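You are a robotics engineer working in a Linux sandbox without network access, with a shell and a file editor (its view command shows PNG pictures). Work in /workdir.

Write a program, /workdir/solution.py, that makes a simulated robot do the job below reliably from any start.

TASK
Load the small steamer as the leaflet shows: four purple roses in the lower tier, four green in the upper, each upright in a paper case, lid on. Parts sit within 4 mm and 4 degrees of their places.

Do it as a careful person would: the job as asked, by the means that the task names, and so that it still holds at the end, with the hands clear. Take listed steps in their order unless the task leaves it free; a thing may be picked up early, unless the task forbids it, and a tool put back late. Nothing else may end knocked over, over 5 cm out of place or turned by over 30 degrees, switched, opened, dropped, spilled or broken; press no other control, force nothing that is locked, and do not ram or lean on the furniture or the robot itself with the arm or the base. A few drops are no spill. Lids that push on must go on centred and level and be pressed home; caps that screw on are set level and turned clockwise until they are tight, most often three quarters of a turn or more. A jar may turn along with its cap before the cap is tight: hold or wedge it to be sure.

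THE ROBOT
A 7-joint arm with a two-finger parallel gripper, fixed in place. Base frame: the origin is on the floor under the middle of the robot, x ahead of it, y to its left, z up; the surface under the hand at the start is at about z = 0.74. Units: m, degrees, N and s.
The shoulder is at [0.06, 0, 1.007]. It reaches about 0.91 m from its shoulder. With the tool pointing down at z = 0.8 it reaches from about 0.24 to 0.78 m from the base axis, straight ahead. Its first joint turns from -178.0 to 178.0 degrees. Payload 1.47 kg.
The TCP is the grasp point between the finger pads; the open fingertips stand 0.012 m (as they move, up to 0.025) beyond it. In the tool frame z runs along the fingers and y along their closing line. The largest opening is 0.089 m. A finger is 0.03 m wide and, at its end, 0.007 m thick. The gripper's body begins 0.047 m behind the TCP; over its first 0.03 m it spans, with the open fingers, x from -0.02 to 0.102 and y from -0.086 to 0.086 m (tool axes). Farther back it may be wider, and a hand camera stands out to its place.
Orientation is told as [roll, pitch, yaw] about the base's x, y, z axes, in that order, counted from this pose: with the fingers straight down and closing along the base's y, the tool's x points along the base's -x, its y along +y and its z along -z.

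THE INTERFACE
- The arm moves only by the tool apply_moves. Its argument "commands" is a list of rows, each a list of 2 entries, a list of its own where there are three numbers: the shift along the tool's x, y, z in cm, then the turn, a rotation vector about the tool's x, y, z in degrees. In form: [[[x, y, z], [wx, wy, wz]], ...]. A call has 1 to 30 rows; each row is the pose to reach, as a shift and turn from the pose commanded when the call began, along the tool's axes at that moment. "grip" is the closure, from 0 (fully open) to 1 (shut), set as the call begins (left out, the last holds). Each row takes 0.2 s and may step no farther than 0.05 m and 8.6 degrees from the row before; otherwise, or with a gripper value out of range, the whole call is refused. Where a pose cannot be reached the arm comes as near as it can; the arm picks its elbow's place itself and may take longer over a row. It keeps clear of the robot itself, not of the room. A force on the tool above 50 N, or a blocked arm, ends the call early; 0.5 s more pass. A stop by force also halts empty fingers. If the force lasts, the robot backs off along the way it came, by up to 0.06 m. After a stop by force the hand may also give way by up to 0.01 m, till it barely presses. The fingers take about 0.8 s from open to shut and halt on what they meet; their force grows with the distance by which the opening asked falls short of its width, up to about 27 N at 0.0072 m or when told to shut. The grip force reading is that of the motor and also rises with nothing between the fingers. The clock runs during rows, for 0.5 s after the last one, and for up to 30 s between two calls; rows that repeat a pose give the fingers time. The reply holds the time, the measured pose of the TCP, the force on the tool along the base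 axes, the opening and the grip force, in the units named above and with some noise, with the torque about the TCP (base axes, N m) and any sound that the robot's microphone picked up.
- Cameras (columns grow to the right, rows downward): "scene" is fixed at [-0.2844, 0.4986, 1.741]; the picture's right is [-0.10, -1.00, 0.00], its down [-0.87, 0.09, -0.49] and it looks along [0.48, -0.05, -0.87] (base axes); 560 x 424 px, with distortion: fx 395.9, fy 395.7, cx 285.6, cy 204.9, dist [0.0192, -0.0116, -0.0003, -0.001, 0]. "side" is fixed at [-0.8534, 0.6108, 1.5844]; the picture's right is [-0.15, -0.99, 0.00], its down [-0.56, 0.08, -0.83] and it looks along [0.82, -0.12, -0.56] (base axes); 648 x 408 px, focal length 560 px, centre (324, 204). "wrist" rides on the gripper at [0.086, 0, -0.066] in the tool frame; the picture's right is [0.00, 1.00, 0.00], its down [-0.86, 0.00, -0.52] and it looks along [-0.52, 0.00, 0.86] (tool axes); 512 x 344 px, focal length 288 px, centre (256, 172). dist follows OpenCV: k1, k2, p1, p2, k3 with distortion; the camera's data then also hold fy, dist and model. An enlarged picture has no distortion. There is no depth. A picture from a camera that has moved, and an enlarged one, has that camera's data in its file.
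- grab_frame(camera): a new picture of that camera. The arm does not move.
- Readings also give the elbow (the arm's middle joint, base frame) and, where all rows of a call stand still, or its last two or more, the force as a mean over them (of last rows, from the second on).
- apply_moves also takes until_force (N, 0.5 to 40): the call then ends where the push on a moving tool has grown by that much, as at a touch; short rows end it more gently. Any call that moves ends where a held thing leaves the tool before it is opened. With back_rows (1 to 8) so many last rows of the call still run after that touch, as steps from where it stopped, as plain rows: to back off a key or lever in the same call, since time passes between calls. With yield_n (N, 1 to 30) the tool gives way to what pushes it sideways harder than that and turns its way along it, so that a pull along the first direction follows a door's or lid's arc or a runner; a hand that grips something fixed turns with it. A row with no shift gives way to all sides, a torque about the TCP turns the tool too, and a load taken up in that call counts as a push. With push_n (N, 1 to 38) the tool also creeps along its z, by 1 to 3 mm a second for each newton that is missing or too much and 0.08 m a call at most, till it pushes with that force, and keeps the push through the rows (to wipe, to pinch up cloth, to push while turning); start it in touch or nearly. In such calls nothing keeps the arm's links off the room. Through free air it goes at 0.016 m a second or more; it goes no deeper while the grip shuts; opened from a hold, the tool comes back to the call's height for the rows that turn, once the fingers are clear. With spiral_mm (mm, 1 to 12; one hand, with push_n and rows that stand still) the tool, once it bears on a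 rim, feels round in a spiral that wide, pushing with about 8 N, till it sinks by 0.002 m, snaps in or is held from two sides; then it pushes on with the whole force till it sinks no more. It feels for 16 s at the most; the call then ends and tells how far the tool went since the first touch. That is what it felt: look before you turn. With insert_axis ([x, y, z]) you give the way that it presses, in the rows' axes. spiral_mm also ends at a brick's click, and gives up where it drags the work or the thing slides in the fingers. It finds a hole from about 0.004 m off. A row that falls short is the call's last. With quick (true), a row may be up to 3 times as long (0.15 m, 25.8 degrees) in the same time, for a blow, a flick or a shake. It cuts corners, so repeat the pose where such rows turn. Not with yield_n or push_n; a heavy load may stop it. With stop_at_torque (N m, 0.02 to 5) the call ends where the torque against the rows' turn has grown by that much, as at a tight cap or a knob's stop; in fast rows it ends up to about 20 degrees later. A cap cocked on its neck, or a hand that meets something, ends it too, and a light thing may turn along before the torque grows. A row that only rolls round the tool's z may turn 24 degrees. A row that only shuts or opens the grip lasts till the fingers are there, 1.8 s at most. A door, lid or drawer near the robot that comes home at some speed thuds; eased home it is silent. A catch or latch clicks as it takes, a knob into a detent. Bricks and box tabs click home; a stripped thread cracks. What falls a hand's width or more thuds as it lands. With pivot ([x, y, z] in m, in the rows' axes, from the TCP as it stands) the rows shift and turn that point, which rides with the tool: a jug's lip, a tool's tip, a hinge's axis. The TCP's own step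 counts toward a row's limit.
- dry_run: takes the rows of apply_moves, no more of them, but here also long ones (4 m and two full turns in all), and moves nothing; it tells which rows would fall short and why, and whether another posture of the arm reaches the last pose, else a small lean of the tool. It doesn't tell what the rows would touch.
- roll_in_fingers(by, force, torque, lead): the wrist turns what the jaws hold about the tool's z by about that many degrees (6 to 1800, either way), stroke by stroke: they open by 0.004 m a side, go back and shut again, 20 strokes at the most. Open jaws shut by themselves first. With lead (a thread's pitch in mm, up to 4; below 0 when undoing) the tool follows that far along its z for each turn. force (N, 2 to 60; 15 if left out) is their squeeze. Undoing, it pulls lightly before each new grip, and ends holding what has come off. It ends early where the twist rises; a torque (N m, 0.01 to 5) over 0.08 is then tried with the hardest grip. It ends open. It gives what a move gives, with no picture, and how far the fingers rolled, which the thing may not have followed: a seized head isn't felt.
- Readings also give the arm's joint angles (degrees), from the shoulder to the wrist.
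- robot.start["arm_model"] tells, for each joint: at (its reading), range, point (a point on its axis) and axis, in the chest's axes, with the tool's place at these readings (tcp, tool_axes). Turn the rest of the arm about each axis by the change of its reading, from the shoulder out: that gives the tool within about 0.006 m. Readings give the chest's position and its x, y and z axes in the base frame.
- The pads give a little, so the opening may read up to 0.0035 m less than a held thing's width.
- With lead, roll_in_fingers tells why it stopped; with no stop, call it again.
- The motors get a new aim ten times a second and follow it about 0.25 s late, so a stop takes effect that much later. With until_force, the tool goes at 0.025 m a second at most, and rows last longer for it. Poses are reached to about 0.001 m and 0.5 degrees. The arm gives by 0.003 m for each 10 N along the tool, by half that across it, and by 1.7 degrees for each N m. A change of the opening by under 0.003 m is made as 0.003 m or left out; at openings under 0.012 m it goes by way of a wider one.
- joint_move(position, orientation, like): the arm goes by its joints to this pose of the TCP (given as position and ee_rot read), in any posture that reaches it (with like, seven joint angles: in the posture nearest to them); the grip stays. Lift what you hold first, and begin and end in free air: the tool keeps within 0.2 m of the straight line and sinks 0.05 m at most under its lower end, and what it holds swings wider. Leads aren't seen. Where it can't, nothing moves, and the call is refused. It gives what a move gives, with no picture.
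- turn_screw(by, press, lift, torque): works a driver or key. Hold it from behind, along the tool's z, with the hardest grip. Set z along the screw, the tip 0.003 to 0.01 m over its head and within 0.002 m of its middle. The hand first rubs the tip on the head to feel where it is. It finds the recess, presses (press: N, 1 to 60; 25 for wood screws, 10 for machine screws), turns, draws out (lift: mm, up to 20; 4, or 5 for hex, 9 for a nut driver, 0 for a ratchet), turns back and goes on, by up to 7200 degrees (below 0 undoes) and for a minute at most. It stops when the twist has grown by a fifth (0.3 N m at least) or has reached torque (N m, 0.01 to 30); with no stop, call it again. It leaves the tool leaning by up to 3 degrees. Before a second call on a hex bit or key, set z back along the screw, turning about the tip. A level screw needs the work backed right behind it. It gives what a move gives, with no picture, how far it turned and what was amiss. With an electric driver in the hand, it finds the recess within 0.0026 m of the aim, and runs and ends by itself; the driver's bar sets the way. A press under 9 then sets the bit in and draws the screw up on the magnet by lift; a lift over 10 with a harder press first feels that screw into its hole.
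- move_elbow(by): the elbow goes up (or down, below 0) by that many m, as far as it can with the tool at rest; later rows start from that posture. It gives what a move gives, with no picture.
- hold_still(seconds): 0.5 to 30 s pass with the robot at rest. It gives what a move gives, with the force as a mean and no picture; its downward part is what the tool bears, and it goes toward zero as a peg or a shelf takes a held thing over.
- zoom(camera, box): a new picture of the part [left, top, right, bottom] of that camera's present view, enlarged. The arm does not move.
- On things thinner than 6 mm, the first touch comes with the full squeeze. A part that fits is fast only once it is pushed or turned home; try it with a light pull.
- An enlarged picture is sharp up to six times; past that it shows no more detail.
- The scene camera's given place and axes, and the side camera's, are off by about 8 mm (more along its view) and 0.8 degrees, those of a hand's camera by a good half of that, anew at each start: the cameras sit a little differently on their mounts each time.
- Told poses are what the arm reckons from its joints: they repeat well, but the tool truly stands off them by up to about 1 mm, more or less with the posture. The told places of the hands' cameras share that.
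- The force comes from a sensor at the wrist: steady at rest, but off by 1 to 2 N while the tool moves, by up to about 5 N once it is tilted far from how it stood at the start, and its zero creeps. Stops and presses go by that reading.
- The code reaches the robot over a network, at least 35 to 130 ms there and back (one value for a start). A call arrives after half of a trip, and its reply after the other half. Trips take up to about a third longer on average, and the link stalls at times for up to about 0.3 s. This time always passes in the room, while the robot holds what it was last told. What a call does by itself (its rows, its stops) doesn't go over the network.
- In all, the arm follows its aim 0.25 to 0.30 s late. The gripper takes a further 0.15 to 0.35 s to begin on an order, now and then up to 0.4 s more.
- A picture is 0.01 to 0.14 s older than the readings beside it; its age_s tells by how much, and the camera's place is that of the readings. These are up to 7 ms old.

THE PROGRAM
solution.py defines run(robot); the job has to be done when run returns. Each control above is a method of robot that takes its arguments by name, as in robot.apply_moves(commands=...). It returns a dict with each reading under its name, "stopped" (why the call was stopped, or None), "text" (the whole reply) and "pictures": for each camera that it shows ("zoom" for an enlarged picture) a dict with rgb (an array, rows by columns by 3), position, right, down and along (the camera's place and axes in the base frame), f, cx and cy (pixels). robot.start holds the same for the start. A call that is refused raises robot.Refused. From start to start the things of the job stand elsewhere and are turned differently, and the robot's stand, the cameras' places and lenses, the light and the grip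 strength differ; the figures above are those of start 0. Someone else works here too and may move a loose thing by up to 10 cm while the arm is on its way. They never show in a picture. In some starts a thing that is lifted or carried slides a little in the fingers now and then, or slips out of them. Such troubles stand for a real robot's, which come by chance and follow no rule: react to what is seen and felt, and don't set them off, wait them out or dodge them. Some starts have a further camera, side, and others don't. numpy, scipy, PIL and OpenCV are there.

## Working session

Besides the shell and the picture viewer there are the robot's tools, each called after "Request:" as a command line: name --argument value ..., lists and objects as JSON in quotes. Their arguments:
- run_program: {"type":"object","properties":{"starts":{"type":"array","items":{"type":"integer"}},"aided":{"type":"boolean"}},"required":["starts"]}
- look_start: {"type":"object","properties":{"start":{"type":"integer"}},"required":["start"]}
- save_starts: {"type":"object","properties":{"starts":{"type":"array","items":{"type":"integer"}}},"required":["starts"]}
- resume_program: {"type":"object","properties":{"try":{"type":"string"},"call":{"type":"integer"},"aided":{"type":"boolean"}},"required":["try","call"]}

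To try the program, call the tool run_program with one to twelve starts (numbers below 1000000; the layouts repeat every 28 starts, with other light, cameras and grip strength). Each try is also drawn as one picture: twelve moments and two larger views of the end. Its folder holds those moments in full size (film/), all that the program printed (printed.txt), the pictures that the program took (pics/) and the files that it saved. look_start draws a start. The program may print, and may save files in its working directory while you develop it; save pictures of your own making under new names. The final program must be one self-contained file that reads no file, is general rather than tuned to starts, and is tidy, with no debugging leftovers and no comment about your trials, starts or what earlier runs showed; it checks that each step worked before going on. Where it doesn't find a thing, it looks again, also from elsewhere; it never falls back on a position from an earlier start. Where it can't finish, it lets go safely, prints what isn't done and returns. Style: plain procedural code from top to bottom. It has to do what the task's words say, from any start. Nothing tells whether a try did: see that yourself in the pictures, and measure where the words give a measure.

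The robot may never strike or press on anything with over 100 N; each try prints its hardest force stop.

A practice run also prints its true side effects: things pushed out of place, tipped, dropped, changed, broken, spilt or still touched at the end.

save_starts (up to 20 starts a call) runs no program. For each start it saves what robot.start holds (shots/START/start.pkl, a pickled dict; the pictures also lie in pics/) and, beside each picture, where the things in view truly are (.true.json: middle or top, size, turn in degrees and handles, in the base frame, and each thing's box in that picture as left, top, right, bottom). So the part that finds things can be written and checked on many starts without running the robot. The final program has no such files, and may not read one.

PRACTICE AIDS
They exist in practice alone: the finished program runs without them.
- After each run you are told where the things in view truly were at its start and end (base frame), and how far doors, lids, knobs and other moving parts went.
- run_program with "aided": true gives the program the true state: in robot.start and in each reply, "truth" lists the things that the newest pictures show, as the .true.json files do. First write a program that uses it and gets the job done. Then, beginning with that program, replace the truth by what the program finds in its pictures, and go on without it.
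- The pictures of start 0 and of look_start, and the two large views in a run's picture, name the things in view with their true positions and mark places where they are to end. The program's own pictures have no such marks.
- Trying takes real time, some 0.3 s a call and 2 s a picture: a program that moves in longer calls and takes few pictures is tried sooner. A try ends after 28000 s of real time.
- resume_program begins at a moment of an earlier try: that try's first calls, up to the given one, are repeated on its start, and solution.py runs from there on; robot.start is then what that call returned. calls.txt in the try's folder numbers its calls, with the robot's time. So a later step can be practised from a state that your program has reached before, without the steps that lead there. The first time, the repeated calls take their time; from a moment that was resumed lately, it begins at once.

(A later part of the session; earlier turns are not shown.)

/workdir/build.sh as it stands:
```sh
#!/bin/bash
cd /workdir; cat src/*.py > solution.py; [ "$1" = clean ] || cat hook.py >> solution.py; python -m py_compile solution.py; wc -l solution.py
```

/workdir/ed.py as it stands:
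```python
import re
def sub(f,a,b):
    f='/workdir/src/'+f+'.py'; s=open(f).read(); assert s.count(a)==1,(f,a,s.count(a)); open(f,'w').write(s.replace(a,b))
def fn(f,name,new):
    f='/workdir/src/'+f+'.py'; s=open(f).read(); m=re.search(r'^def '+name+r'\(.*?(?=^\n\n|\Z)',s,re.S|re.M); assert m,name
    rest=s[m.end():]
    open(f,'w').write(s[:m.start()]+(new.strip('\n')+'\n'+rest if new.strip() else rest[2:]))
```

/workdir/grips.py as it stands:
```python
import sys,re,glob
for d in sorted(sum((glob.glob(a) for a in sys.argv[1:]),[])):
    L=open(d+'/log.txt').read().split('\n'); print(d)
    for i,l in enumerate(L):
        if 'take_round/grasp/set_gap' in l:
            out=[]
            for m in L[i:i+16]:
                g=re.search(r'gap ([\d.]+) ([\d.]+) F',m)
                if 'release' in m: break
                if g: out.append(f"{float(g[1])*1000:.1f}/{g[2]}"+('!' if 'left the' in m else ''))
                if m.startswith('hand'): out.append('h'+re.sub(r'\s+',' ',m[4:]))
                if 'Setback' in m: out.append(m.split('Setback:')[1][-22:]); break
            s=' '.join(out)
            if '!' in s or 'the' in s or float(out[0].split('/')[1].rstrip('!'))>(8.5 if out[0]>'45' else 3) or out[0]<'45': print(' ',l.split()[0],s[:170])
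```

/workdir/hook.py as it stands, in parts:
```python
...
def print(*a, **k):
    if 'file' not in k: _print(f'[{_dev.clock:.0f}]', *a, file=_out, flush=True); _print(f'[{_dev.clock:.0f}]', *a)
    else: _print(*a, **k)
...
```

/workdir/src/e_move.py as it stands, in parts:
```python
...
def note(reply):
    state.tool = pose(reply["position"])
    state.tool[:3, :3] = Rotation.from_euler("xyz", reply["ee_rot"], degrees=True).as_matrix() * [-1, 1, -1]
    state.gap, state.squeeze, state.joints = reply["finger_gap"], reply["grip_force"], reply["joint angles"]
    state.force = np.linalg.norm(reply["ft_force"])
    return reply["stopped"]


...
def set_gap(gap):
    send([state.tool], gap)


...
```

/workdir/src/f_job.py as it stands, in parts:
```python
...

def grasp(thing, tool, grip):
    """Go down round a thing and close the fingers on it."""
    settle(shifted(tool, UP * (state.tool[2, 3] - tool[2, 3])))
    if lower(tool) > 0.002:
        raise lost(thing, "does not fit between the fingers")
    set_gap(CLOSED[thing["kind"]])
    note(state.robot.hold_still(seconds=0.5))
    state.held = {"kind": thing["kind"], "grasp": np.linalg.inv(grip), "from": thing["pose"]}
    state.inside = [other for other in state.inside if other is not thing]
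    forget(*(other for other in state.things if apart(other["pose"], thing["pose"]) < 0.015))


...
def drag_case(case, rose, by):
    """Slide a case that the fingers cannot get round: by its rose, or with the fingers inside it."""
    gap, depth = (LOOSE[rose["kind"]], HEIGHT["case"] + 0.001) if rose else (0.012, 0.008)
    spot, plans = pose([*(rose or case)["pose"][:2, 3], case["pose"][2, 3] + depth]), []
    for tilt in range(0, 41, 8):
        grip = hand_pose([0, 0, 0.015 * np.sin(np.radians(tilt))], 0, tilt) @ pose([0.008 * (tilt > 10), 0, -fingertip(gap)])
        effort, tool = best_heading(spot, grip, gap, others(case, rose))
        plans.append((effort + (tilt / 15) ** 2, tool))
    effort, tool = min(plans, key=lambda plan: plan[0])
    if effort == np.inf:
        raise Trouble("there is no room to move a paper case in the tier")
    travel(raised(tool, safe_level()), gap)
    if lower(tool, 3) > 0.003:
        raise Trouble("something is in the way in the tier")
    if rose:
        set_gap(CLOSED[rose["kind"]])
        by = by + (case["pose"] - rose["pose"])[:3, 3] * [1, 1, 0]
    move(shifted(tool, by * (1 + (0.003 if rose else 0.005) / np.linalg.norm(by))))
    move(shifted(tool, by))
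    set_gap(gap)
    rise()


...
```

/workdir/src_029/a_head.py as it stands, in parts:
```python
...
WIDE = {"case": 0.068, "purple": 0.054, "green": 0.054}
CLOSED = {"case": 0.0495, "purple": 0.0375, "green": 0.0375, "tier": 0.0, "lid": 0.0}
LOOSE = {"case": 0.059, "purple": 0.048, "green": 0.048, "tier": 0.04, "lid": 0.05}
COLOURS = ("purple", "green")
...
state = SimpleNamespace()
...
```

```bash
cd /workdir && python - <<'E'
import glob,pickle,numpy as np,sys,collections
np.set_printoptions(precision=1,suppress=True,linewidth=220)
W=collections.defaultdict(list)
for d in sorted(glob.glob('runs/036*')):
    for R in pickle.load(open(d+'/rec.pk','rb')): W[str(R['way'])].append(R)
for k,Rs in sorted(W.items()):
    A=np.array([g for R in Rs for g in R['g']],float)
    print(k,'shrink %',np.sort([100*(np.mean([x[0] for x in R['w'][-2:]])/R['w'][0][0]-1) for R in Rs]))
    for j in range(A.shape[1]):
        o=np.argsort(-A[:,j,2])[:12]; print('   ',j,*[f"{A[i,j,1]:.1f}/{A[i,j,2]}" for i in o if A[i,j,2]>3], 'med',np.median(A[:,j,1:3],0))
    print('    first grasp F',[R['g'][0][-1][2] for R in Rs],'last',[R['g'][-1][-1][2] for R in Rs])
E
```

```text
[37.5] shrink % [-7.3 -6.  -5.7 -3.  -2.8 -2.3 -2.2 -1.4 -0.6  0.8]
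    0 36.4/18.8 34.7/18.5 34.1/17.9 36.0/16.9 36.0/16.1 36.0/16.1 34.8/15.6 33.6/15.2 35.1/15.1 34.5/15.0 33.3/14.3 35.9/11.8 med [38.   1.8]
    1 40.4/10.2 38.0/8.0 38.0/3.5 36.7/3.1 med [38.   1.5]
    first grasp F [2.1, 2.1, 2.5, 1.9, 10.2, 1.6, 2.3, 2.0, 3.1, 1.3] last [0.7, 2.4, 1.1, 0.8, 1.7, 1.9, 1.0, 1.1, 0.8, 0.8]
[38.5] shrink % [-5.6 -3.2 -3.  -1.3 -0.9 -0.7  1.6  2.5]
    0 37.2/16.9 36.7/16.7 36.7/14.8 34.7/14.2 37.1/13.0 37.1/12.4 37.6/9.8 32.8/9.7 32.6/8.9 38.4/3.3 38.1/3.1 med [38.8  1.5]
    1 35.2/17.1 38.0/13.8 med [38.8  1.2]
    first grasp F [1.2, 1.2, 1.1, 1.3, 1.6, 1.1, 2.1, 1.8] last [0.8, 0.0, 1.1, 0.6, 1.3, 1.5, 1.4, 0.8]
[39.5] shrink % [-2.8 -1.9 -1.2 -0.8 -0.6  0.8  1.   1.1  1.1  2.7]
    0 36.7/18.0 37.2/16.9 36.5/16.7 36.7/15.4 37.1/15.3 36.0/14.3 38.0/14.3 36.5/14.2 36.5/14.1 38.0/12.4 37.5/12.3 38.1/10.8 med [39.7  0.9]
    1 33.6/9.5 med [39.9  0.9]
    first grasp F [0.7, 1.4, 0.6, 0.9, 1.0, 1.0, 0.8, 0.9, 1.1, 1.1] last [0.1, 0.5, 0.6, 0.7, 0.1, 0.9, 0.5, 0.6, 0.9, 0.6]
[40.5, 37.5] shrink % [-7.7 -7.7 -4.8 -4.  -3.5 -3.1 -2.9  0.9  1.3  1.4]
    0 37.2/16.7 38.1/13.9 38.4/12.4 34.4/10.2 34.0/7.4 39.1/4.8 med [40.6  0.3]
    1 36.5/17.3 33.9/15.1 33.1/14.0 33.3/13.9 31.5/10.9 31.5/10.7 31.7/9.3 31.2/8.8 31.6/8.7 31.6/8.2 39.1/8.0 31.6/7.7 med [37.7  1.8]
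    2 37.7/6.6 37.7/3.1 med [37.7  1.4]
    first grasp F [0.6, 1.4, 1.2, 2.5, 1.8, 2.0, 2.7, 0.4, 1.7, 1.1] last [1.3, 1.9, 1.3, 1.6, 1.1, 1.7, 1.3, 0.8, 0.9, 0.7]
[41, 38] shrink % [-7.  -6.5 -4.7 -4.5 -2.2 -2.1 -1.7 -0.1  0.1  2.6]
    0 38.4/17.7 med [41.1  0.1]
    1 36.0/17.6 33.7/14.0 33.6/13.5 33.2/12.9 33.3/12.3 32.4/11.5 32.4/11.1 32.4/11.1 32.8/10.8 32.4/10.4 32.0/10.3 32.1/10.1 med [38.   1.5]
    2 36.7/14.5 37.6/7.8 med [38.1  1.3]
    first grasp F [2.1, 0.6, 1.2, 2.5, 1.5, 2.2, 1.5, 1.1, 0.3, 1.4] last [1.6, 0.8, 1.7, 1.7, 1.4, 2.5, 1.2, 1.0, 1.3, 0.9]
[42, 37.5] shrink % [-5.3 -4.9 -3.5 -3.1 -2.9 -2.8 -1.9 -1.9 -1.6 -1.3]
    0 med [42.   0.1]
    1 35.6/19.7 34.3/17.1 34.3/17.0 35.7/14.8 36.7/13.9 36.0/12.9 36.5/12.2 36.0/11.8 36.3/11.6 38.4/10.8 31.9/10.2 36.1/10.0 med [37.7  1.7]
    2 33.7/13.8 31.9/12.2 38.1/6.8 38.1/6.8 36.0/4.4 36.0/3.6 36.8/3.4 med [37.7  1.3]
    first grasp F [1.5, 2.4, 1.6, 1.0, 2.2, 1.5, 1.1, 4.4, 1.5, 1.9] last [0.9, 2.2, 6.8, 1.4, 1.0, 1.1, 1.2, 1.1, 0.8, 0.9]
[42, 38.5] shrink % [-4.6 -2.4 -2.  -1.5 -1.3 -0.9 -0.8  0.1  0.6]
    0 med [42.   0.1]
    1 36.4/17.2 33.9/14.3 34.8/13.6 34.5/13.0 33.9/12.1 33.2/12.1 33.9/12.0 33.7/11.7 32.7/10.6 32.4/9.2 31.9/9.2 33.1/9.0 med [38.7  1.2]
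    2 35.1/15.3 36.4/12.3 33.9/11.2 38.0/8.2 38.0/6.0 38.9/3.7 39.7/3.6 med [38.8  1.2]
    first grasp F [0.5, 1.4, 1.7, 0.9, 2.4, 1.2, 1.2, 1.4, 1.0] last [1.4, 1.4, 1.1, 0.6, 1.2, 0.8, 15.3, 0.8, 1.9]
[44, 36] shrink % [-9.4 -8.4 -6.6 -5.7 -4.5 -4.3 -2.3 -1.8  1.3  1.6]
    0 med [43.9  0.1]
    1 34.4/20.5 33.9/18.0 32.4/17.1 34.7/14.2 34.4/13.8 34.0/13.5 34.0/13.0 30.4/11.3 35.7/7.0 35.2/6.8 35.7/5.5 37.7/3.8 med [36.6  2.5]
    2 38.0/4.3 35.3/3.4 37.4/3.4 36.9/3.3 37.2/3.3 37.1/3.2 37.2/3.2 36.6/3.1 37.1/3.1 35.1/3.1 med [36.7  2.2]
    first grasp F [3.4, 2.8, 2.6, 3.2, 2.2, 1.8, 2.9, 2.4, 2.9, 2.2] last [2.3, 2.8, 3.1, 1.6, 1.1, 1.0, 2.5, 1.6, 1.2, 1.1]
```

```bash
cd /workdir && python - <<'E'
from ed import *
sub('a_head','"purple": 0.0375, "green": 0.0375','"purple": 0.0395, "green": 0.0395')
sub('f_job','''    set_gap(CLOSED[thing["kind"]])
    note(state.robot.hold_still(seconds=0.5))
''','''    close_on(thing["kind"])
''')
sub('f_job','''        set_gap(CLOSED[rose["kind"]])
''','''        close_on(rose["kind"])
''')
sub('f_job','''def grasp(thing, tool, grip):''','''def close_on(kind):
    """Close the fingers and let them come to rest, which takes a while on soft dough."""
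    set_gap(CLOSED[kind])
    for _ in range(4):
        note(state.robot.hold_still(seconds=1.0))
        if kind not in COLOURS or (state.squeeze < 2.5 and abs(state.gap - CLOSED[kind]) < 0.0013):
            break


def grasp(thing, tool, grip):''')
E
sed -i "s/take_round\/grasp\/set_gap/take_round\/grasp\/close_on\/set_gap/" grips.py; ./build.sh
```

```text
1417 solution.py
```

Request:
run_program --starts '[64,68,70,66,62,71,72,73,74,75]' --aided true

```text
start 64: the program ran to its end; ended at 1169 s after 559 calls; force stops 0; side effects: none; picture: runs/038_start64/film.png
truly, at the start (base frame, m): small steamer pan middle [0.555, 0.513, 0.77], turned 134.0 degrees; small steamer tier middle [0.348, 0.678, 0.776], turned -51.0 degrees; paper case middle [0.284, 0.457, 0.748], turned -90.0 degrees; purple dough rose middle [0.622, 0.136, 0.758], turned -2.0 degrees; paper case middle [0.187, 0.491, 0.748], turned -42.0 degrees; purple dough rose middle [0.518, 0.216, 0.758], turned 68.0 degrees; paper case middle [0.161, 0.577, 0.748], turned -27.0 degrees; purple dough rose middle [0.516, 0.112, 0.758], turned 107.0 degrees; paper case middle [0.184, 0.81, 0.748], turned -120.0 degrees; purple dough rose middle [0.741, -0.046, 0.758], turned 42.0 degrees; small steamer tier middle [0.705, 0.324, 0.776], turned 40.0 degrees; paper case middle [0.24, 0.361, 0.748], turned 58.0 degrees; green dough rose middle [0.422, 0.157, 0.758], turned 130.0 degrees; paper case middle [0.067, 0.702, 0.748], turned 124.0 degrees; green dough rose middle [0.705, 0.114, 0.758], turned 71.0 degrees; paper case middle [0.052, 0.57, 0.748], turned -131.0 degrees
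truly, at the end (base frame, m): small steamer pan middle [0.555, 0.513, 0.77], turned 134.0 degrees; small steamer tier middle [0.556, 0.512, 0.886], turned -45.0 degrees; paper case middle [0.612, 0.511, 0.873], turned -87.0 degrees; purple dough rose middle [0.613, 0.512, 0.825], turned 41.0 degrees; paper case middle [0.5, 0.513, 0.873], turned 59.0 degrees; purple dough rose middle [0.499, 0.512, 0.825], turned 137.0 degrees; paper case middle [0.555, 0.456, 0.812], turned 163.0 degrees; purple dough rose middle [0.557, 0.457, 0.825], turned -169.0 degrees; paper case middle [0.557, 0.569, 0.812], turned -92.0 degrees; purple dough rose middle [0.556, 0.569, 0.825], turned -143.0 degrees; small steamer tier middle [0.556, 0.513, 0.825], turned -45.0 degrees; paper case middle [0.556, 0.455, 0.873], turned -127.0 degrees; green dough rose middle [0.555, 0.455, 0.886], turned 138.0 degrees; paper case middle [0.612, 0.513, 0.812], turned 53.0 degrees; green dough rose middle [0.613, 0.512, 0.886], turned 100.0 degrees; paper case middle [0.555, 0.568, 0.873], turned -77.0 degrees
[332] Setback: the purple rose has slid in the fingers
[472] Setback: the purple rose has slid in the fingers
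[814] Setback: the paper case has slid in the fingers
[1169] The steamer is loaded.
[1169] end; real 1734 views 119

start 68: the program ran to its end; ended at 997 s after 479 calls; force stops 0; side effects: none; picture: runs/038_start68/film.png
truly, at the start (base frame, m): small steamer pan middle [0.661, -0.042, 0.77], turned -86.0 degrees; small steamer tier middle [0.696, 0.333, 0.776], turned 75.0 degrees; paper case middle [0.599, 0.144, 0.748], turned 28.0 degrees; purple dough rose middle [0.379, -0.274, 0.758], turned 16.0 degrees; paper case middle [0.423, 0.213, 0.748], turned -92.0 degrees; purple dough rose middle [0.491, -0.269, 0.758], turned -33.0 degrees; paper case middle [0.398, 0.3, 0.748], turned -149.0 degrees; purple dough rose middle [0.629, -0.476, 0.758], turned 0.0 degrees; paper case middle [0.444, 0.486, 0.748], turned -125.0 degrees; purple dough rose middle [0.553, -0.567, 0.758], turned 32.0 degrees; small steamer tier middle [0.654, -0.302, 0.776], turned -81.0 degrees; paper case middle [0.486, 0.3, 0.748], turned 10.0 degrees; green dough rose middle [0.5, -0.181, 0.758], turned 125.0 degrees; paper case middle [0.707, 0.139, 0.748], turned -130.0 degrees; green dough rose middle [0.505, -0.35, 0.758], turned 42.0 degrees; paper case middle [0.414, 0.394, 0.748], turned -121.0 degrees
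truly, at the end (base frame, m): small steamer pan middle [0.661, -0.042, 0.77], turned -86.0 degrees; small steamer tier middle [0.663, -0.042, 0.886], turned -86.0 degrees; paper case middle [0.62, -0.004, 0.812], turned -180.0 degrees; purple dough rose middle [0.62, -0.004, 0.825], turned 53.0 degrees; paper case middle [0.62, -0.005, 0.873], turned 95.0 degrees; purple dough rose middle [0.626, -0.084, 0.825], turned -84.0 degrees; paper case middle [0.625, -0.084, 0.873], turned -31.0 degrees; purple dough rose middle [0.699, 0.001, 0.825], turned 117.0 degrees; paper case middle [0.627, -0.084, 0.812], turned 23.0 degrees; purple dough rose middle [0.704, -0.079, 0.825], turned 34.0 degrees; small steamer tier middle [0.662, -0.041, 0.825], turned -86.0 degrees; paper case middle [0.699, 0.001, 0.873], turned 83.0 degrees; green dough rose middle [0.62, -0.004, 0.886], turned 134.0 degrees; paper case middle [0.699, 0.001, 0.812], turned -17.0 degrees; green dough rose middle [0.699, 0.0, 0.886], turned 141.0 degrees; paper case middle [0.705, -0.077, 0.873], turned -151.0 degrees
[389] Setback: the purple rose is not in the hand
[997] The steamer is loaded.
[997] end; real 1435 views 107

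start 70: the program ran to its end; ended at 984 s after 489 calls; force stops 0; side effects: none; picture: runs/038_start70/film.png
truly, at the start (base frame, m): small steamer pan middle [0.48, 0.445, 0.77], turned -40.0 degrees; small steamer tier middle [0.279, 0.62, 0.776], turned 43.0 degrees; paper case middle [0.24, 0.424, 0.748], turned 140.0 degrees; purple dough rose middle [0.544, 0.249, 0.758], turned 87.0 degrees; paper case middle [0.18, 0.477, 0.748], turned -25.0 degrees; purple dough rose middle [0.552, -0.055, 0.758], turned -108.0 degrees; paper case middle [0.087, 0.572, 0.748], turned -114.0 degrees; purple dough rose middle [0.656, -0.168, 0.758], turned 44.0 degrees; paper case middle [0.121, 0.753, 0.748], turned 161.0 degrees; purple dough rose middle [0.661, 0.336, 0.758], turned 130.0 degrees; small steamer tier middle [0.766, 0.169, 0.776], turned 100.0 degrees; paper case middle [0.183, 0.363, 0.748], turned -34.0 degrees; green dough rose middle [0.44, 0.103, 0.758], turned 136.0 degrees; paper case middle [0.114, 0.405, 0.748], turned -141.0 degrees; green dough rose middle [0.588, 0.312, 0.758], turned 26.0 degrees; paper case middle [0.02, 0.504, 0.748], turned 18.0 degrees
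truly, at the end (base frame, m): small steamer pan middle [0.48, 0.445, 0.77], turned -40.0 degrees; small steamer tier middle [0.481, 0.446, 0.825], turned -40.0 degrees; paper case middle [0.475, 0.501, 0.873], turned -138.0 degrees; purple dough rose middle [0.485, 0.391, 0.825], turned 66.0 degrees; paper case middle [0.535, 0.45, 0.873], turned -166.0 degrees; purple dough rose middle [0.425, 0.441, 0.825], turned -94.0 degrees; paper case middle [0.485, 0.391, 0.812], turned 124.0 degrees; purple dough rose middle [0.476, 0.501, 0.825], turned 153.0 degrees; paper case middle [0.535, 0.451, 0.812], turned 82.0 degrees; purple dough rose middle [0.537, 0.451, 0.825], turned 90.0 degrees; small steamer tier middle [0.481, 0.446, 0.886], turned 140.0 degrees; paper case middle [0.425, 0.441, 0.873], turned 166.0 degrees; green dough rose middle [0.425, 0.44, 0.886], turned 171.0 degrees; paper case middle [0.485, 0.39, 0.873], turned 132.0 degrees; green dough rose middle [0.475, 0.501, 0.886], turned 46.0 degrees; paper case middle [0.425, 0.441, 0.812], turned 172.0 degrees
[984] The steamer is loaded.
[984] end; real 1433 views 105

start 66: the program ran to its end; ended at 2643 s after 1259 calls; force stops 0; side effects: none; picture: runs/038_start66/film.png
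truly, at the start (base frame, m): small steamer pan middle [0.615, 0.021, 0.77], turned -87.0 degrees; small steamer tier middle [0.667, 0.389, 0.776], turned -98.0 degrees; paper case middle [0.315, 0.28, 0.748], turned -88.0 degrees; purple dough rose middle [0.378, -0.29, 0.758], turned -162.0 degrees; paper case middle [0.41, 0.186, 0.748], turned 99.0 degrees; purple dough rose middle [0.604, -0.487, 0.758], turned 167.0 degrees; paper case middle [0.5, 0.344, 0.748], turned 66.0 degrees; purple dough rose middle [0.332, -0.412, 0.758], turned 52.0 degrees; paper case middle [0.5, 0.588, 0.748], turned -55.0 degrees; purple dough rose middle [0.515, -0.39, 0.758], turned -25.0 degrees; small steamer tier middle [0.66, -0.245, 0.776], turned -90.0 degrees; paper case middle [0.628, 0.202, 0.748], turned -107.0 degrees; green dough rose middle [0.509, -0.476, 0.758], turned 79.0 degrees; paper case middle [0.509, 0.426, 0.748], turned 5.0 degrees; green dough rose middle [0.479, -0.199, 0.758], turned -127.0 degrees; paper case middle [0.402, 0.357, 0.748], turned 108.0 degrees
truly, at the end (base frame, m): small steamer pan middle [0.473, -0.128, 0.77], turned -70.0 degrees; small steamer tier middle [0.644, 0.008, 0.776], turned 91.0 degrees; paper case middle [0.315, 0.28, 0.748], turned -88.0 degrees; purple dough rose middle [0.422, -0.105, 0.825], turned -96.0 degrees; paper case middle [0.41, 0.186, 0.748], turned 99.0 degrees; purple dough rose middle [0.524, -0.152, 0.825], turned -179.0 degrees; paper case middle [0.5, 0.344, 0.748], turned 66.0 degrees; purple dough rose middle [0.45, -0.18, 0.825], turned 172.0 degrees; paper case middle [0.524, -0.152, 0.812], turned -136.0 degrees; purple dough rose middle [0.497, -0.079, 0.825], turned 78.0 degrees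; small steamer tier middle [0.473, -0.13, 0.825], turned -70.0 degrees; paper case middle [0.423, -0.104, 0.812], turned 99.0 degrees; green dough rose middle [0.509, -0.476, 0.758], turned 79.0 degrees; paper case middle [0.496, -0.078, 0.812], turned 27.0 degrees; green dough rose middle [0.468, -0.242, 0.758], turned -115.0 degrees; paper case middle [0.402, 0.357, 0.748], turned 108.0 degrees
[585] Setback: the tier is not on the steamer
[790] Setback: no tier is to be seen
[969] Setback: no tier is to be seen
[1155] Setback: no tier is to be seen
[1323] Setback: no tier is to be seen
[1509] Setback: no tier is to be seen
[1709] Setback: no tier is to be seen
[1876] Setback: no tier is to be seen
[2066] Setback: no tier is to be seen
[2259] Setback: no tier is to be seen
[2454] Setback: no tier is to be seen
[2639] Setback: no tier is to be seen
[2643] Not done: the upper tier, the green roses, the lid
[2643] end; real 3938 views 521

start 62: the program ran to its end; ended at 966 s after 467 calls; force stops 0; side effects: none; picture: runs/038_start62/film.png
truly, at the start (base frame, m): small steamer pan middle [0.552, 0.385, 0.77], turned -47.0 degrees; small steamer tier middle [0.339, 0.551, 0.776], turned -57.0 degrees; paper case middle [0.28, 0.277, 0.748], turned -30.0 degrees; purple dough rose middle [0.506, 0.079, 0.758], turned -36.0 degrees; paper case middle [0.277, 0.385, 0.748], turned -42.0 degrees; purple dough rose middle [0.576, 0.135, 0.758], turned -59.0 degrees; paper case middle [0.148, 0.496, 0.748], turned -9.0 degrees; purple dough rose middle [0.659, -0.086, 0.758], turned 150.0 degrees; paper case middle [0.203, 0.677, 0.748], turned -132.0 degrees; purple dough rose middle [0.84, -0.096, 0.758], turned -11.0 degrees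; small steamer tier middle [0.769, 0.087, 0.776], turned 139.0 degrees; paper case middle [0.119, 0.4, 0.748], turned 53.0 degrees; green dough rose middle [0.483, -0.005, 0.758], turned 64.0 degrees; paper case middle [0.169, 0.331, 0.748], turned -24.0 degrees; green dough rose middle [0.557, 0.033, 0.758], turned -127.0 degrees; paper case middle [0.045, 0.545, 0.748], turned 155.0 degrees
truly, at the end (base frame, m): small steamer pan middle [0.552, 0.384, 0.77], turned -46.0 degrees; small steamer tier middle [0.552, 0.385, 0.825], turned 134.0 degrees; paper case middle [0.552, 0.329, 0.873], turned -91.0 degrees; purple dough rose middle [0.496, 0.386, 0.825], turned 71.0 degrees; paper case middle [0.608, 0.384, 0.873], turned -179.0 degrees; purple dough rose middle [0.55, 0.329, 0.825], turned 166.0 degrees; paper case middle [0.552, 0.328, 0.812], turned 107.0 degrees; paper case middle [0.608, 0.384, 0.812], turned 148.0 degrees; purple dough rose middle [0.609, 0.384, 0.825], turned 1.0 degrees; small steamer tier middle [0.552, 0.385, 0.886], turned 135.0 degrees; paper case middle [0.552, 0.44, 0.873], turned -17.0 degrees; green dough rose middle [0.497, 0.385, 0.886], turned -172.0 degrees; paper case middle [0.495, 0.383, 0.873], turned -1.0 degrees; green dough rose middle [0.551, 0.327, 0.886], turned 83.0 degrees; paper case middle [0.552, 0.441, 0.812], turned -147.0 degrees; green dough rose middle [0.552, 0.442, 0.886], turned -75.0 degrees
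[966] The steamer is loaded.
[966] end; real 1387 views 106

start 71: the program ran to its end; ended at 1021 s after 512 calls; force stops 0; side effects: none; picture: runs/038_start71/film.png
truly, at the start (base frame, m): small steamer pan middle [0.552, 0.436, 0.77], turned -37.0 degrees; small steamer tier middle [0.326, 0.732, 0.776], turned 44.0 degrees; paper case middle [0.226, 0.333, 0.748], turned -24.0 degrees; purple dough rose middle [0.503, 0.192, 0.758], turned 133.0 degrees; paper case middle [0.417, 0.596, 0.748], turned 118.0 degrees; purple dough rose middle [0.555, 0.097, 0.758], turned -20.0 degrees; paper case middle [0.147, 0.579, 0.748], turned 2.0 degrees; purple dough rose middle [0.619, 0.153, 0.758], turned 103.0 degrees; paper case middle [0.074, 0.51, 0.748], turned 26.0 degrees; purple dough rose middle [0.708, 0.055, 0.758], turned -145.0 degrees; small steamer tier middle [0.738, 0.233, 0.776], turned -49.0 degrees; paper case middle [0.349, 0.506, 0.748], turned -51.0 degrees; green dough rose middle [0.458, 0.128, 0.758], turned -149.0 degrees; paper case middle [0.197, 0.431, 0.748], turned 48.0 degrees; green dough rose middle [0.601, 0.007, 0.758], turned 53.0 degrees; paper case middle [0.3, 0.408, 0.748], turned 19.0 degrees
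truly, at the end (base frame, m): small steamer pan middle [0.552, 0.436, 0.77], turned -37.0 degrees; small steamer tier middle [0.553, 0.437, 0.886], turned -38.0 degrees; paper case middle [0.496, 0.429, 0.873], turned -173.0 degrees; purple dough rose middle [0.498, 0.43, 0.825], turned 117.0 degrees; paper case middle [0.545, 0.492, 0.812], turned 115.0 degrees; purple dough rose middle [0.56, 0.381, 0.825], turned -70.0 degrees; paper case middle [0.561, 0.381, 0.812], turned -119.0 degrees; purple dough rose middle [0.545, 0.493, 0.825], turned -174.0 degrees; paper case middle [0.609, 0.443, 0.873], turned 9.0 degrees; purple dough rose middle [0.609, 0.444, 0.825], turned -142.0 degrees; small steamer tier middle [0.553, 0.436, 0.825], turned -37.0 degrees; paper case middle [0.497, 0.429, 0.812], turned 78.0 degrees; green dough rose middle [0.497, 0.43, 0.886], turned -115.0 degrees; paper case middle [0.558, 0.381, 0.873], turned -180.0 degrees; green dough rose middle [0.56, 0.381, 0.886], turned 123.0 degrees; paper case middle [0.545, 0.493, 0.873], turned 133.0 degrees
[928] Setback: the lid is not in the hand
[962] Setback: the lid is not in the hand
[1021] The steamer is loaded.
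[1021] end; real 1496 views 120

start 72: the program ran to its end; ended at 1006 s after 488 calls; force stops 0; side effects: none; picture: runs/038_start72/film.png
truly, at the start (base frame, m): small steamer pan middle [0.688, 0.056, 0.77], turned -93.0 degrees; small steamer tier middle [0.677, 0.349, 0.776], turned -110.0 degrees; paper case middle [0.496, 0.22, 0.748], turned -106.0 degrees; purple dough rose middle [0.465, -0.075, 0.758], turned -113.0 degrees; paper case middle [0.365, 0.422, 0.748], turned -110.0 degrees; purple dough rose middle [0.532, -0.28, 0.758], turned -83.0 degrees; paper case middle [0.48, 0.367, 0.748], turned -45.0 degrees; purple dough rose middle [0.643, -0.376, 0.758], turned 174.0 degrees; paper case middle [0.503, 0.486, 0.748], turned -39.0 degrees; purple dough rose middle [0.513, -0.191, 0.758], turned -142.0 degrees; small steamer tier middle [0.658, -0.205, 0.776], turned -90.0 degrees; paper case middle [0.412, 0.217, 0.748], turned 100.0 degrees; green dough rose middle [0.404, -0.176, 0.758], turned 179.0 degrees; paper case middle [0.386, 0.307, 0.748], turned -36.0 degrees; green dough rose middle [0.542, -0.366, 0.758], turned 56.0 degrees; paper case middle [0.586, 0.624, 0.748], turned -135.0 degrees
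truly, at the end (base frame, m): small steamer pan middle [0.688, 0.056, 0.77], turned -93.0 degrees; small steamer tier middle [0.689, 0.056, 0.886], turned -93.0 degrees; paper case middle [0.726, 0.014, 0.873], turned -119.0 degrees; purple dough rose middle [0.647, 0.017, 0.825], turned 177.0 degrees; paper case middle [0.731, 0.093, 0.873], turned 175.0 degrees; purple dough rose middle [0.726, 0.014, 0.825], turned -73.0 degrees; paper case middle [0.646, 0.017, 0.812], turned -173.0 degrees; purple dough rose middle [0.73, 0.093, 0.825], turned -96.0 degrees; paper case middle [0.725, 0.014, 0.812], turned -133.0 degrees; purple dough rose middle [0.651, 0.098, 0.825], turned 63.0 degrees; small steamer tier middle [0.689, 0.055, 0.825], turned 87.0 degrees; paper case middle [0.647, 0.018, 0.873], turned 8.0 degrees; green dough rose middle [0.648, 0.018, 0.886], turned -154.0 degrees; paper case middle [0.651, 0.097, 0.873], turned 130.0 degrees; green dough rose middle [0.726, 0.014, 0.886], turned 47.0 degrees; paper case middle [0.731, 0.091, 0.812], turned -123.0 degrees
[310] Setback: the purple rose has slid in the fingers
[358] Setback: the purple rose is not in the hand
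[1006] The steamer is loaded.
[1006] end; real 1454 views 109

start 73: the program ran to its end; ended at 1123 s after 541 calls; force stops 0; side effects: none; picture: runs/038_start73/film.png
truly, at the start (base frame, m): small steamer pan middle [0.529, 0.502, 0.77], turned -42.0 degrees; small steamer tier middle [0.327, 0.674, 0.776], turned -45.0 degrees; paper case middle [0.31, 0.468, 0.748], turned 78.0 degrees; purple dough rose middle [0.531, 0.259, 0.758], turned -25.0 degrees; paper case middle [0.215, 0.591, 0.748], turned -111.0 degrees; purple dough rose middle [0.611, 0.33, 0.758], turned -57.0 degrees; paper case middle [-0.001, 0.674, 0.748], turned 111.0 degrees; purple dough rose middle [0.877, 0.055, 0.758], turned -157.0 degrees; paper case middle [0.214, 0.816, 0.748], turned 100.0 degrees; purple dough rose middle [0.582, 0.197, 0.758], turned -39.0 degrees; small steamer tier middle [0.801, 0.245, 0.776], turned 144.0 degrees; paper case middle [0.233, 0.384, 0.748], turned -36.0 degrees; green dough rose middle [0.547, 0.077, 0.758], turned -168.0 degrees; paper case middle [0.159, 0.45, 0.748], turned -148.0 degrees; green dough rose middle [0.661, 0.156, 0.758], turned 150.0 degrees; paper case middle [0.118, 0.541, 0.748], turned -11.0 degrees
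truly, at the end (base frame, m): small steamer pan middle [0.529, 0.502, 0.77], turned -42.0 degrees; small steamer tier middle [0.53, 0.502, 0.825], turned -42.0 degrees; paper case middle [0.527, 0.558, 0.873], turned 49.0 degrees; purple dough rose middle [0.474, 0.497, 0.825], turned 166.0 degrees; paper case middle [0.474, 0.498, 0.812], turned -3.0 degrees; paper case middle [0.527, 0.557, 0.812], turned 101.0 degrees; purple dough rose middle [0.585, 0.506, 0.825], turned -176.0 degrees; paper case middle [0.585, 0.505, 0.812], turned 12.0 degrees; purple dough rose middle [0.532, 0.445, 0.825], turned 23.0 degrees; small steamer tier middle [0.53, 0.502, 0.886], turned 138.0 degrees; paper case middle [0.473, 0.498, 0.873], turned 6.0 degrees; green dough rose middle [0.534, 0.445, 0.886], turned -128.0 degrees; paper case middle [0.532, 0.444, 0.873], turned -17.0 degrees; green dough rose middle [0.528, 0.559, 0.886], turned -158.0 degrees; paper case middle [0.585, 0.506, 0.873], turned -34.0 degrees; green dough rose middle [0.473, 0.499, 0.886], turned 177.0 degrees
[159] Setback: the paper case is not in the hand
[1003] Setback: the green rose has slid in the fingers
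[1123] The steamer is loaded.
[1123] end; real 1633 views 119

start 74: the program ran to its end; ended at 2321 s after 1122 calls; force stops 0; side effects: none; picture: runs/038_start74/film.png
truly, at the start (base frame, m): small steamer pan middle [0.533, 0.433, 0.77], turned 47.0 degrees; small steamer tier middle [0.295, 0.698, 0.776], turned -43.0 degrees; paper case middle [0.348, 0.515, 0.748], turned 120.0 degrees; purple dough rose middle [0.431, 0.163, 0.758], turned 128.0 degrees; paper case middle [0.264, 0.473, 0.748], turned -13.0 degrees; purple dough rose middle [0.543, 0.169, 0.758], turned -138.0 degrees; paper case middle [0.185, 0.552, 0.748], turned -14.0 degrees; purple dough rose middle [0.648, 0.1, 0.758], turned -131.0 degrees; paper case middle [0.096, 0.688, 0.748], turned -24.0 degrees; purple dough rose middle [0.804, 0.102, 0.758], turned 177.0 degrees; small steamer tier middle [0.68, 0.248, 0.776], turned -45.0 degrees; paper case middle [0.207, 0.353, 0.748], turned -148.0 degrees; green dough rose middle [0.515, 0.074, 0.758], turned 58.0 degrees; paper case middle [0.159, 0.461, 0.748], turned -39.0 degrees; green dough rose middle [0.629, -0.085, 0.758], turned 2.0 degrees; paper case middle [0.048, 0.526, 0.748], turned -26.0 degrees
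truly, at the end (base frame, m): small steamer pan middle [0.534, 0.429, 0.77], turned 49.0 degrees; small steamer tier middle [0.535, 0.427, 0.886], turned -131.0 degrees; paper case middle [0.538, 0.374, 0.812], turned -26.0 degrees; purple dough rose middle [0.479, 0.426, 0.825], turned -166.0 degrees; paper case middle [0.264, 0.473, 0.748], turned -13.0 degrees; purple dough rose middle [0.538, 0.373, 0.825], turned -66.0 degrees; paper case middle [0.477, 0.425, 0.812], turned 145.0 degrees; purple dough rose middle [0.53, 0.484, 0.825], turned -44.0 degrees; paper case middle [0.59, 0.433, 0.812], turned -81.0 degrees; purple dough rose middle [0.591, 0.434, 0.825], turned 172.0 degrees; small steamer tier middle [0.535, 0.429, 0.825], turned 49.0 degrees; paper case middle [0.207, 0.353, 0.748], turned -148.0 degrees; green dough rose middle [0.515, 0.074, 0.758], turned 58.0 degrees; paper case middle [0.159, 0.461, 0.748], turned -39.0 degrees; green dough rose middle [0.629, -0.085, 0.758], turned 2.0 degrees; paper case middle [0.048, 0.526, 0.748], turned -26.0 degrees
[589] Setback: the tier has moved
[764] Setback: no tier is to be seen
[927] Setback: no tier is to be seen
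[1095] Setback: no tier is to be seen
[1243] Setback: no tier is to be seen
[1395] Setback: no tier is to be seen
[1549] Setback: no tier is to be seen
[1711] Setback: no tier is to be seen
[1864] Setback: no tier is to be seen
[2019] Setback: no tier is to be seen
[2173] Setback: no tier is to be seen
[2316] Setback: no tier is to be seen
[2321] Not done: the upper tier, the green roses, the lid
[2321] end; real 3499 views 465

start 75: the program ran to its end; ended at 1105 s after 550 calls; force stops 0; side effects: none; picture: runs/038_start75/film.png
truly, at the start (base frame, m): small steamer pan middle [0.696, -0.043, 0.77], turned 96.0 degrees; small steamer tier middle [0.67, 0.231, 0.776], turned -100.0 degrees; paper case middle [0.447, 0.112, 0.748], turned -96.0 degrees; purple dough rose middle [0.714, -0.25, 0.758], turned -122.0 degrees; paper case middle [0.51, 0.259, 0.748], turned -77.0 degrees; purple dough rose middle [0.587, -0.259, 0.758], turned 110.0 degrees; paper case middle [0.342, 0.114, 0.748], turned -70.0 degrees; purple dough rose middle [0.416, -0.42, 0.758], turned 38.0 degrees; paper case middle [0.421, 0.496, 0.748], turned -115.0 degrees; purple dough rose middle [0.515, -0.418, 0.758], turned -155.0 degrees; small steamer tier middle [0.737, -0.452, 0.776], turned -111.0 degrees; paper case middle [0.513, 0.344, 0.748], turned 74.0 degrees; green dough rose middle [0.468, -0.153, 0.758], turned 179.0 degrees; paper case middle [0.583, 0.441, 0.748], turned -1.0 degrees; green dough rose middle [0.405, -0.178, 0.758], turned -75.0 degrees; paper case middle [0.413, 0.294, 0.748], turned -49.0 degrees
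truly, at the end (base frame, m): small steamer pan middle [0.696, -0.043, 0.77], turned 96.0 degrees; small steamer tier middle [0.697, -0.043, 0.825], turned -85.0 degrees; paper case middle [0.661, -0.086, 0.873], turned -164.0 degrees; paper case middle [0.739, -0.079, 0.873], turned -83.0 degrees; purple dough rose middle [0.661, -0.088, 0.825], turned 6.0 degrees; paper case middle [0.652, -0.008, 0.873], turned 136.0 degrees; purple dough rose middle [0.652, -0.007, 0.825], turned 82.0 degrees; paper case middle [0.732, 0.001, 0.812], turned -152.0 degrees; purple dough rose middle [0.732, -0.001, 0.825], turned -64.0 degrees; small steamer tier middle [0.697, -0.043, 0.886], turned -85.0 degrees; paper case middle [0.661, -0.087, 0.812], turned -139.0 degrees; green dough rose middle [0.661, -0.088, 0.886], turned 151.0 degrees; paper case middle [0.74, -0.079, 0.812], turned -77.0 degrees; green dough rose middle [0.653, -0.007, 0.886], turned -44.0 degrees; paper case middle [0.733, -0.001, 0.873], turned 31.0 degrees; green dough rose middle [0.733, -0.001, 0.886], turned 93.0 degrees
[135] Setback: the tier has moved
[1105] The steamer is loaded.
[1105] end; real 1569 views 127
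```

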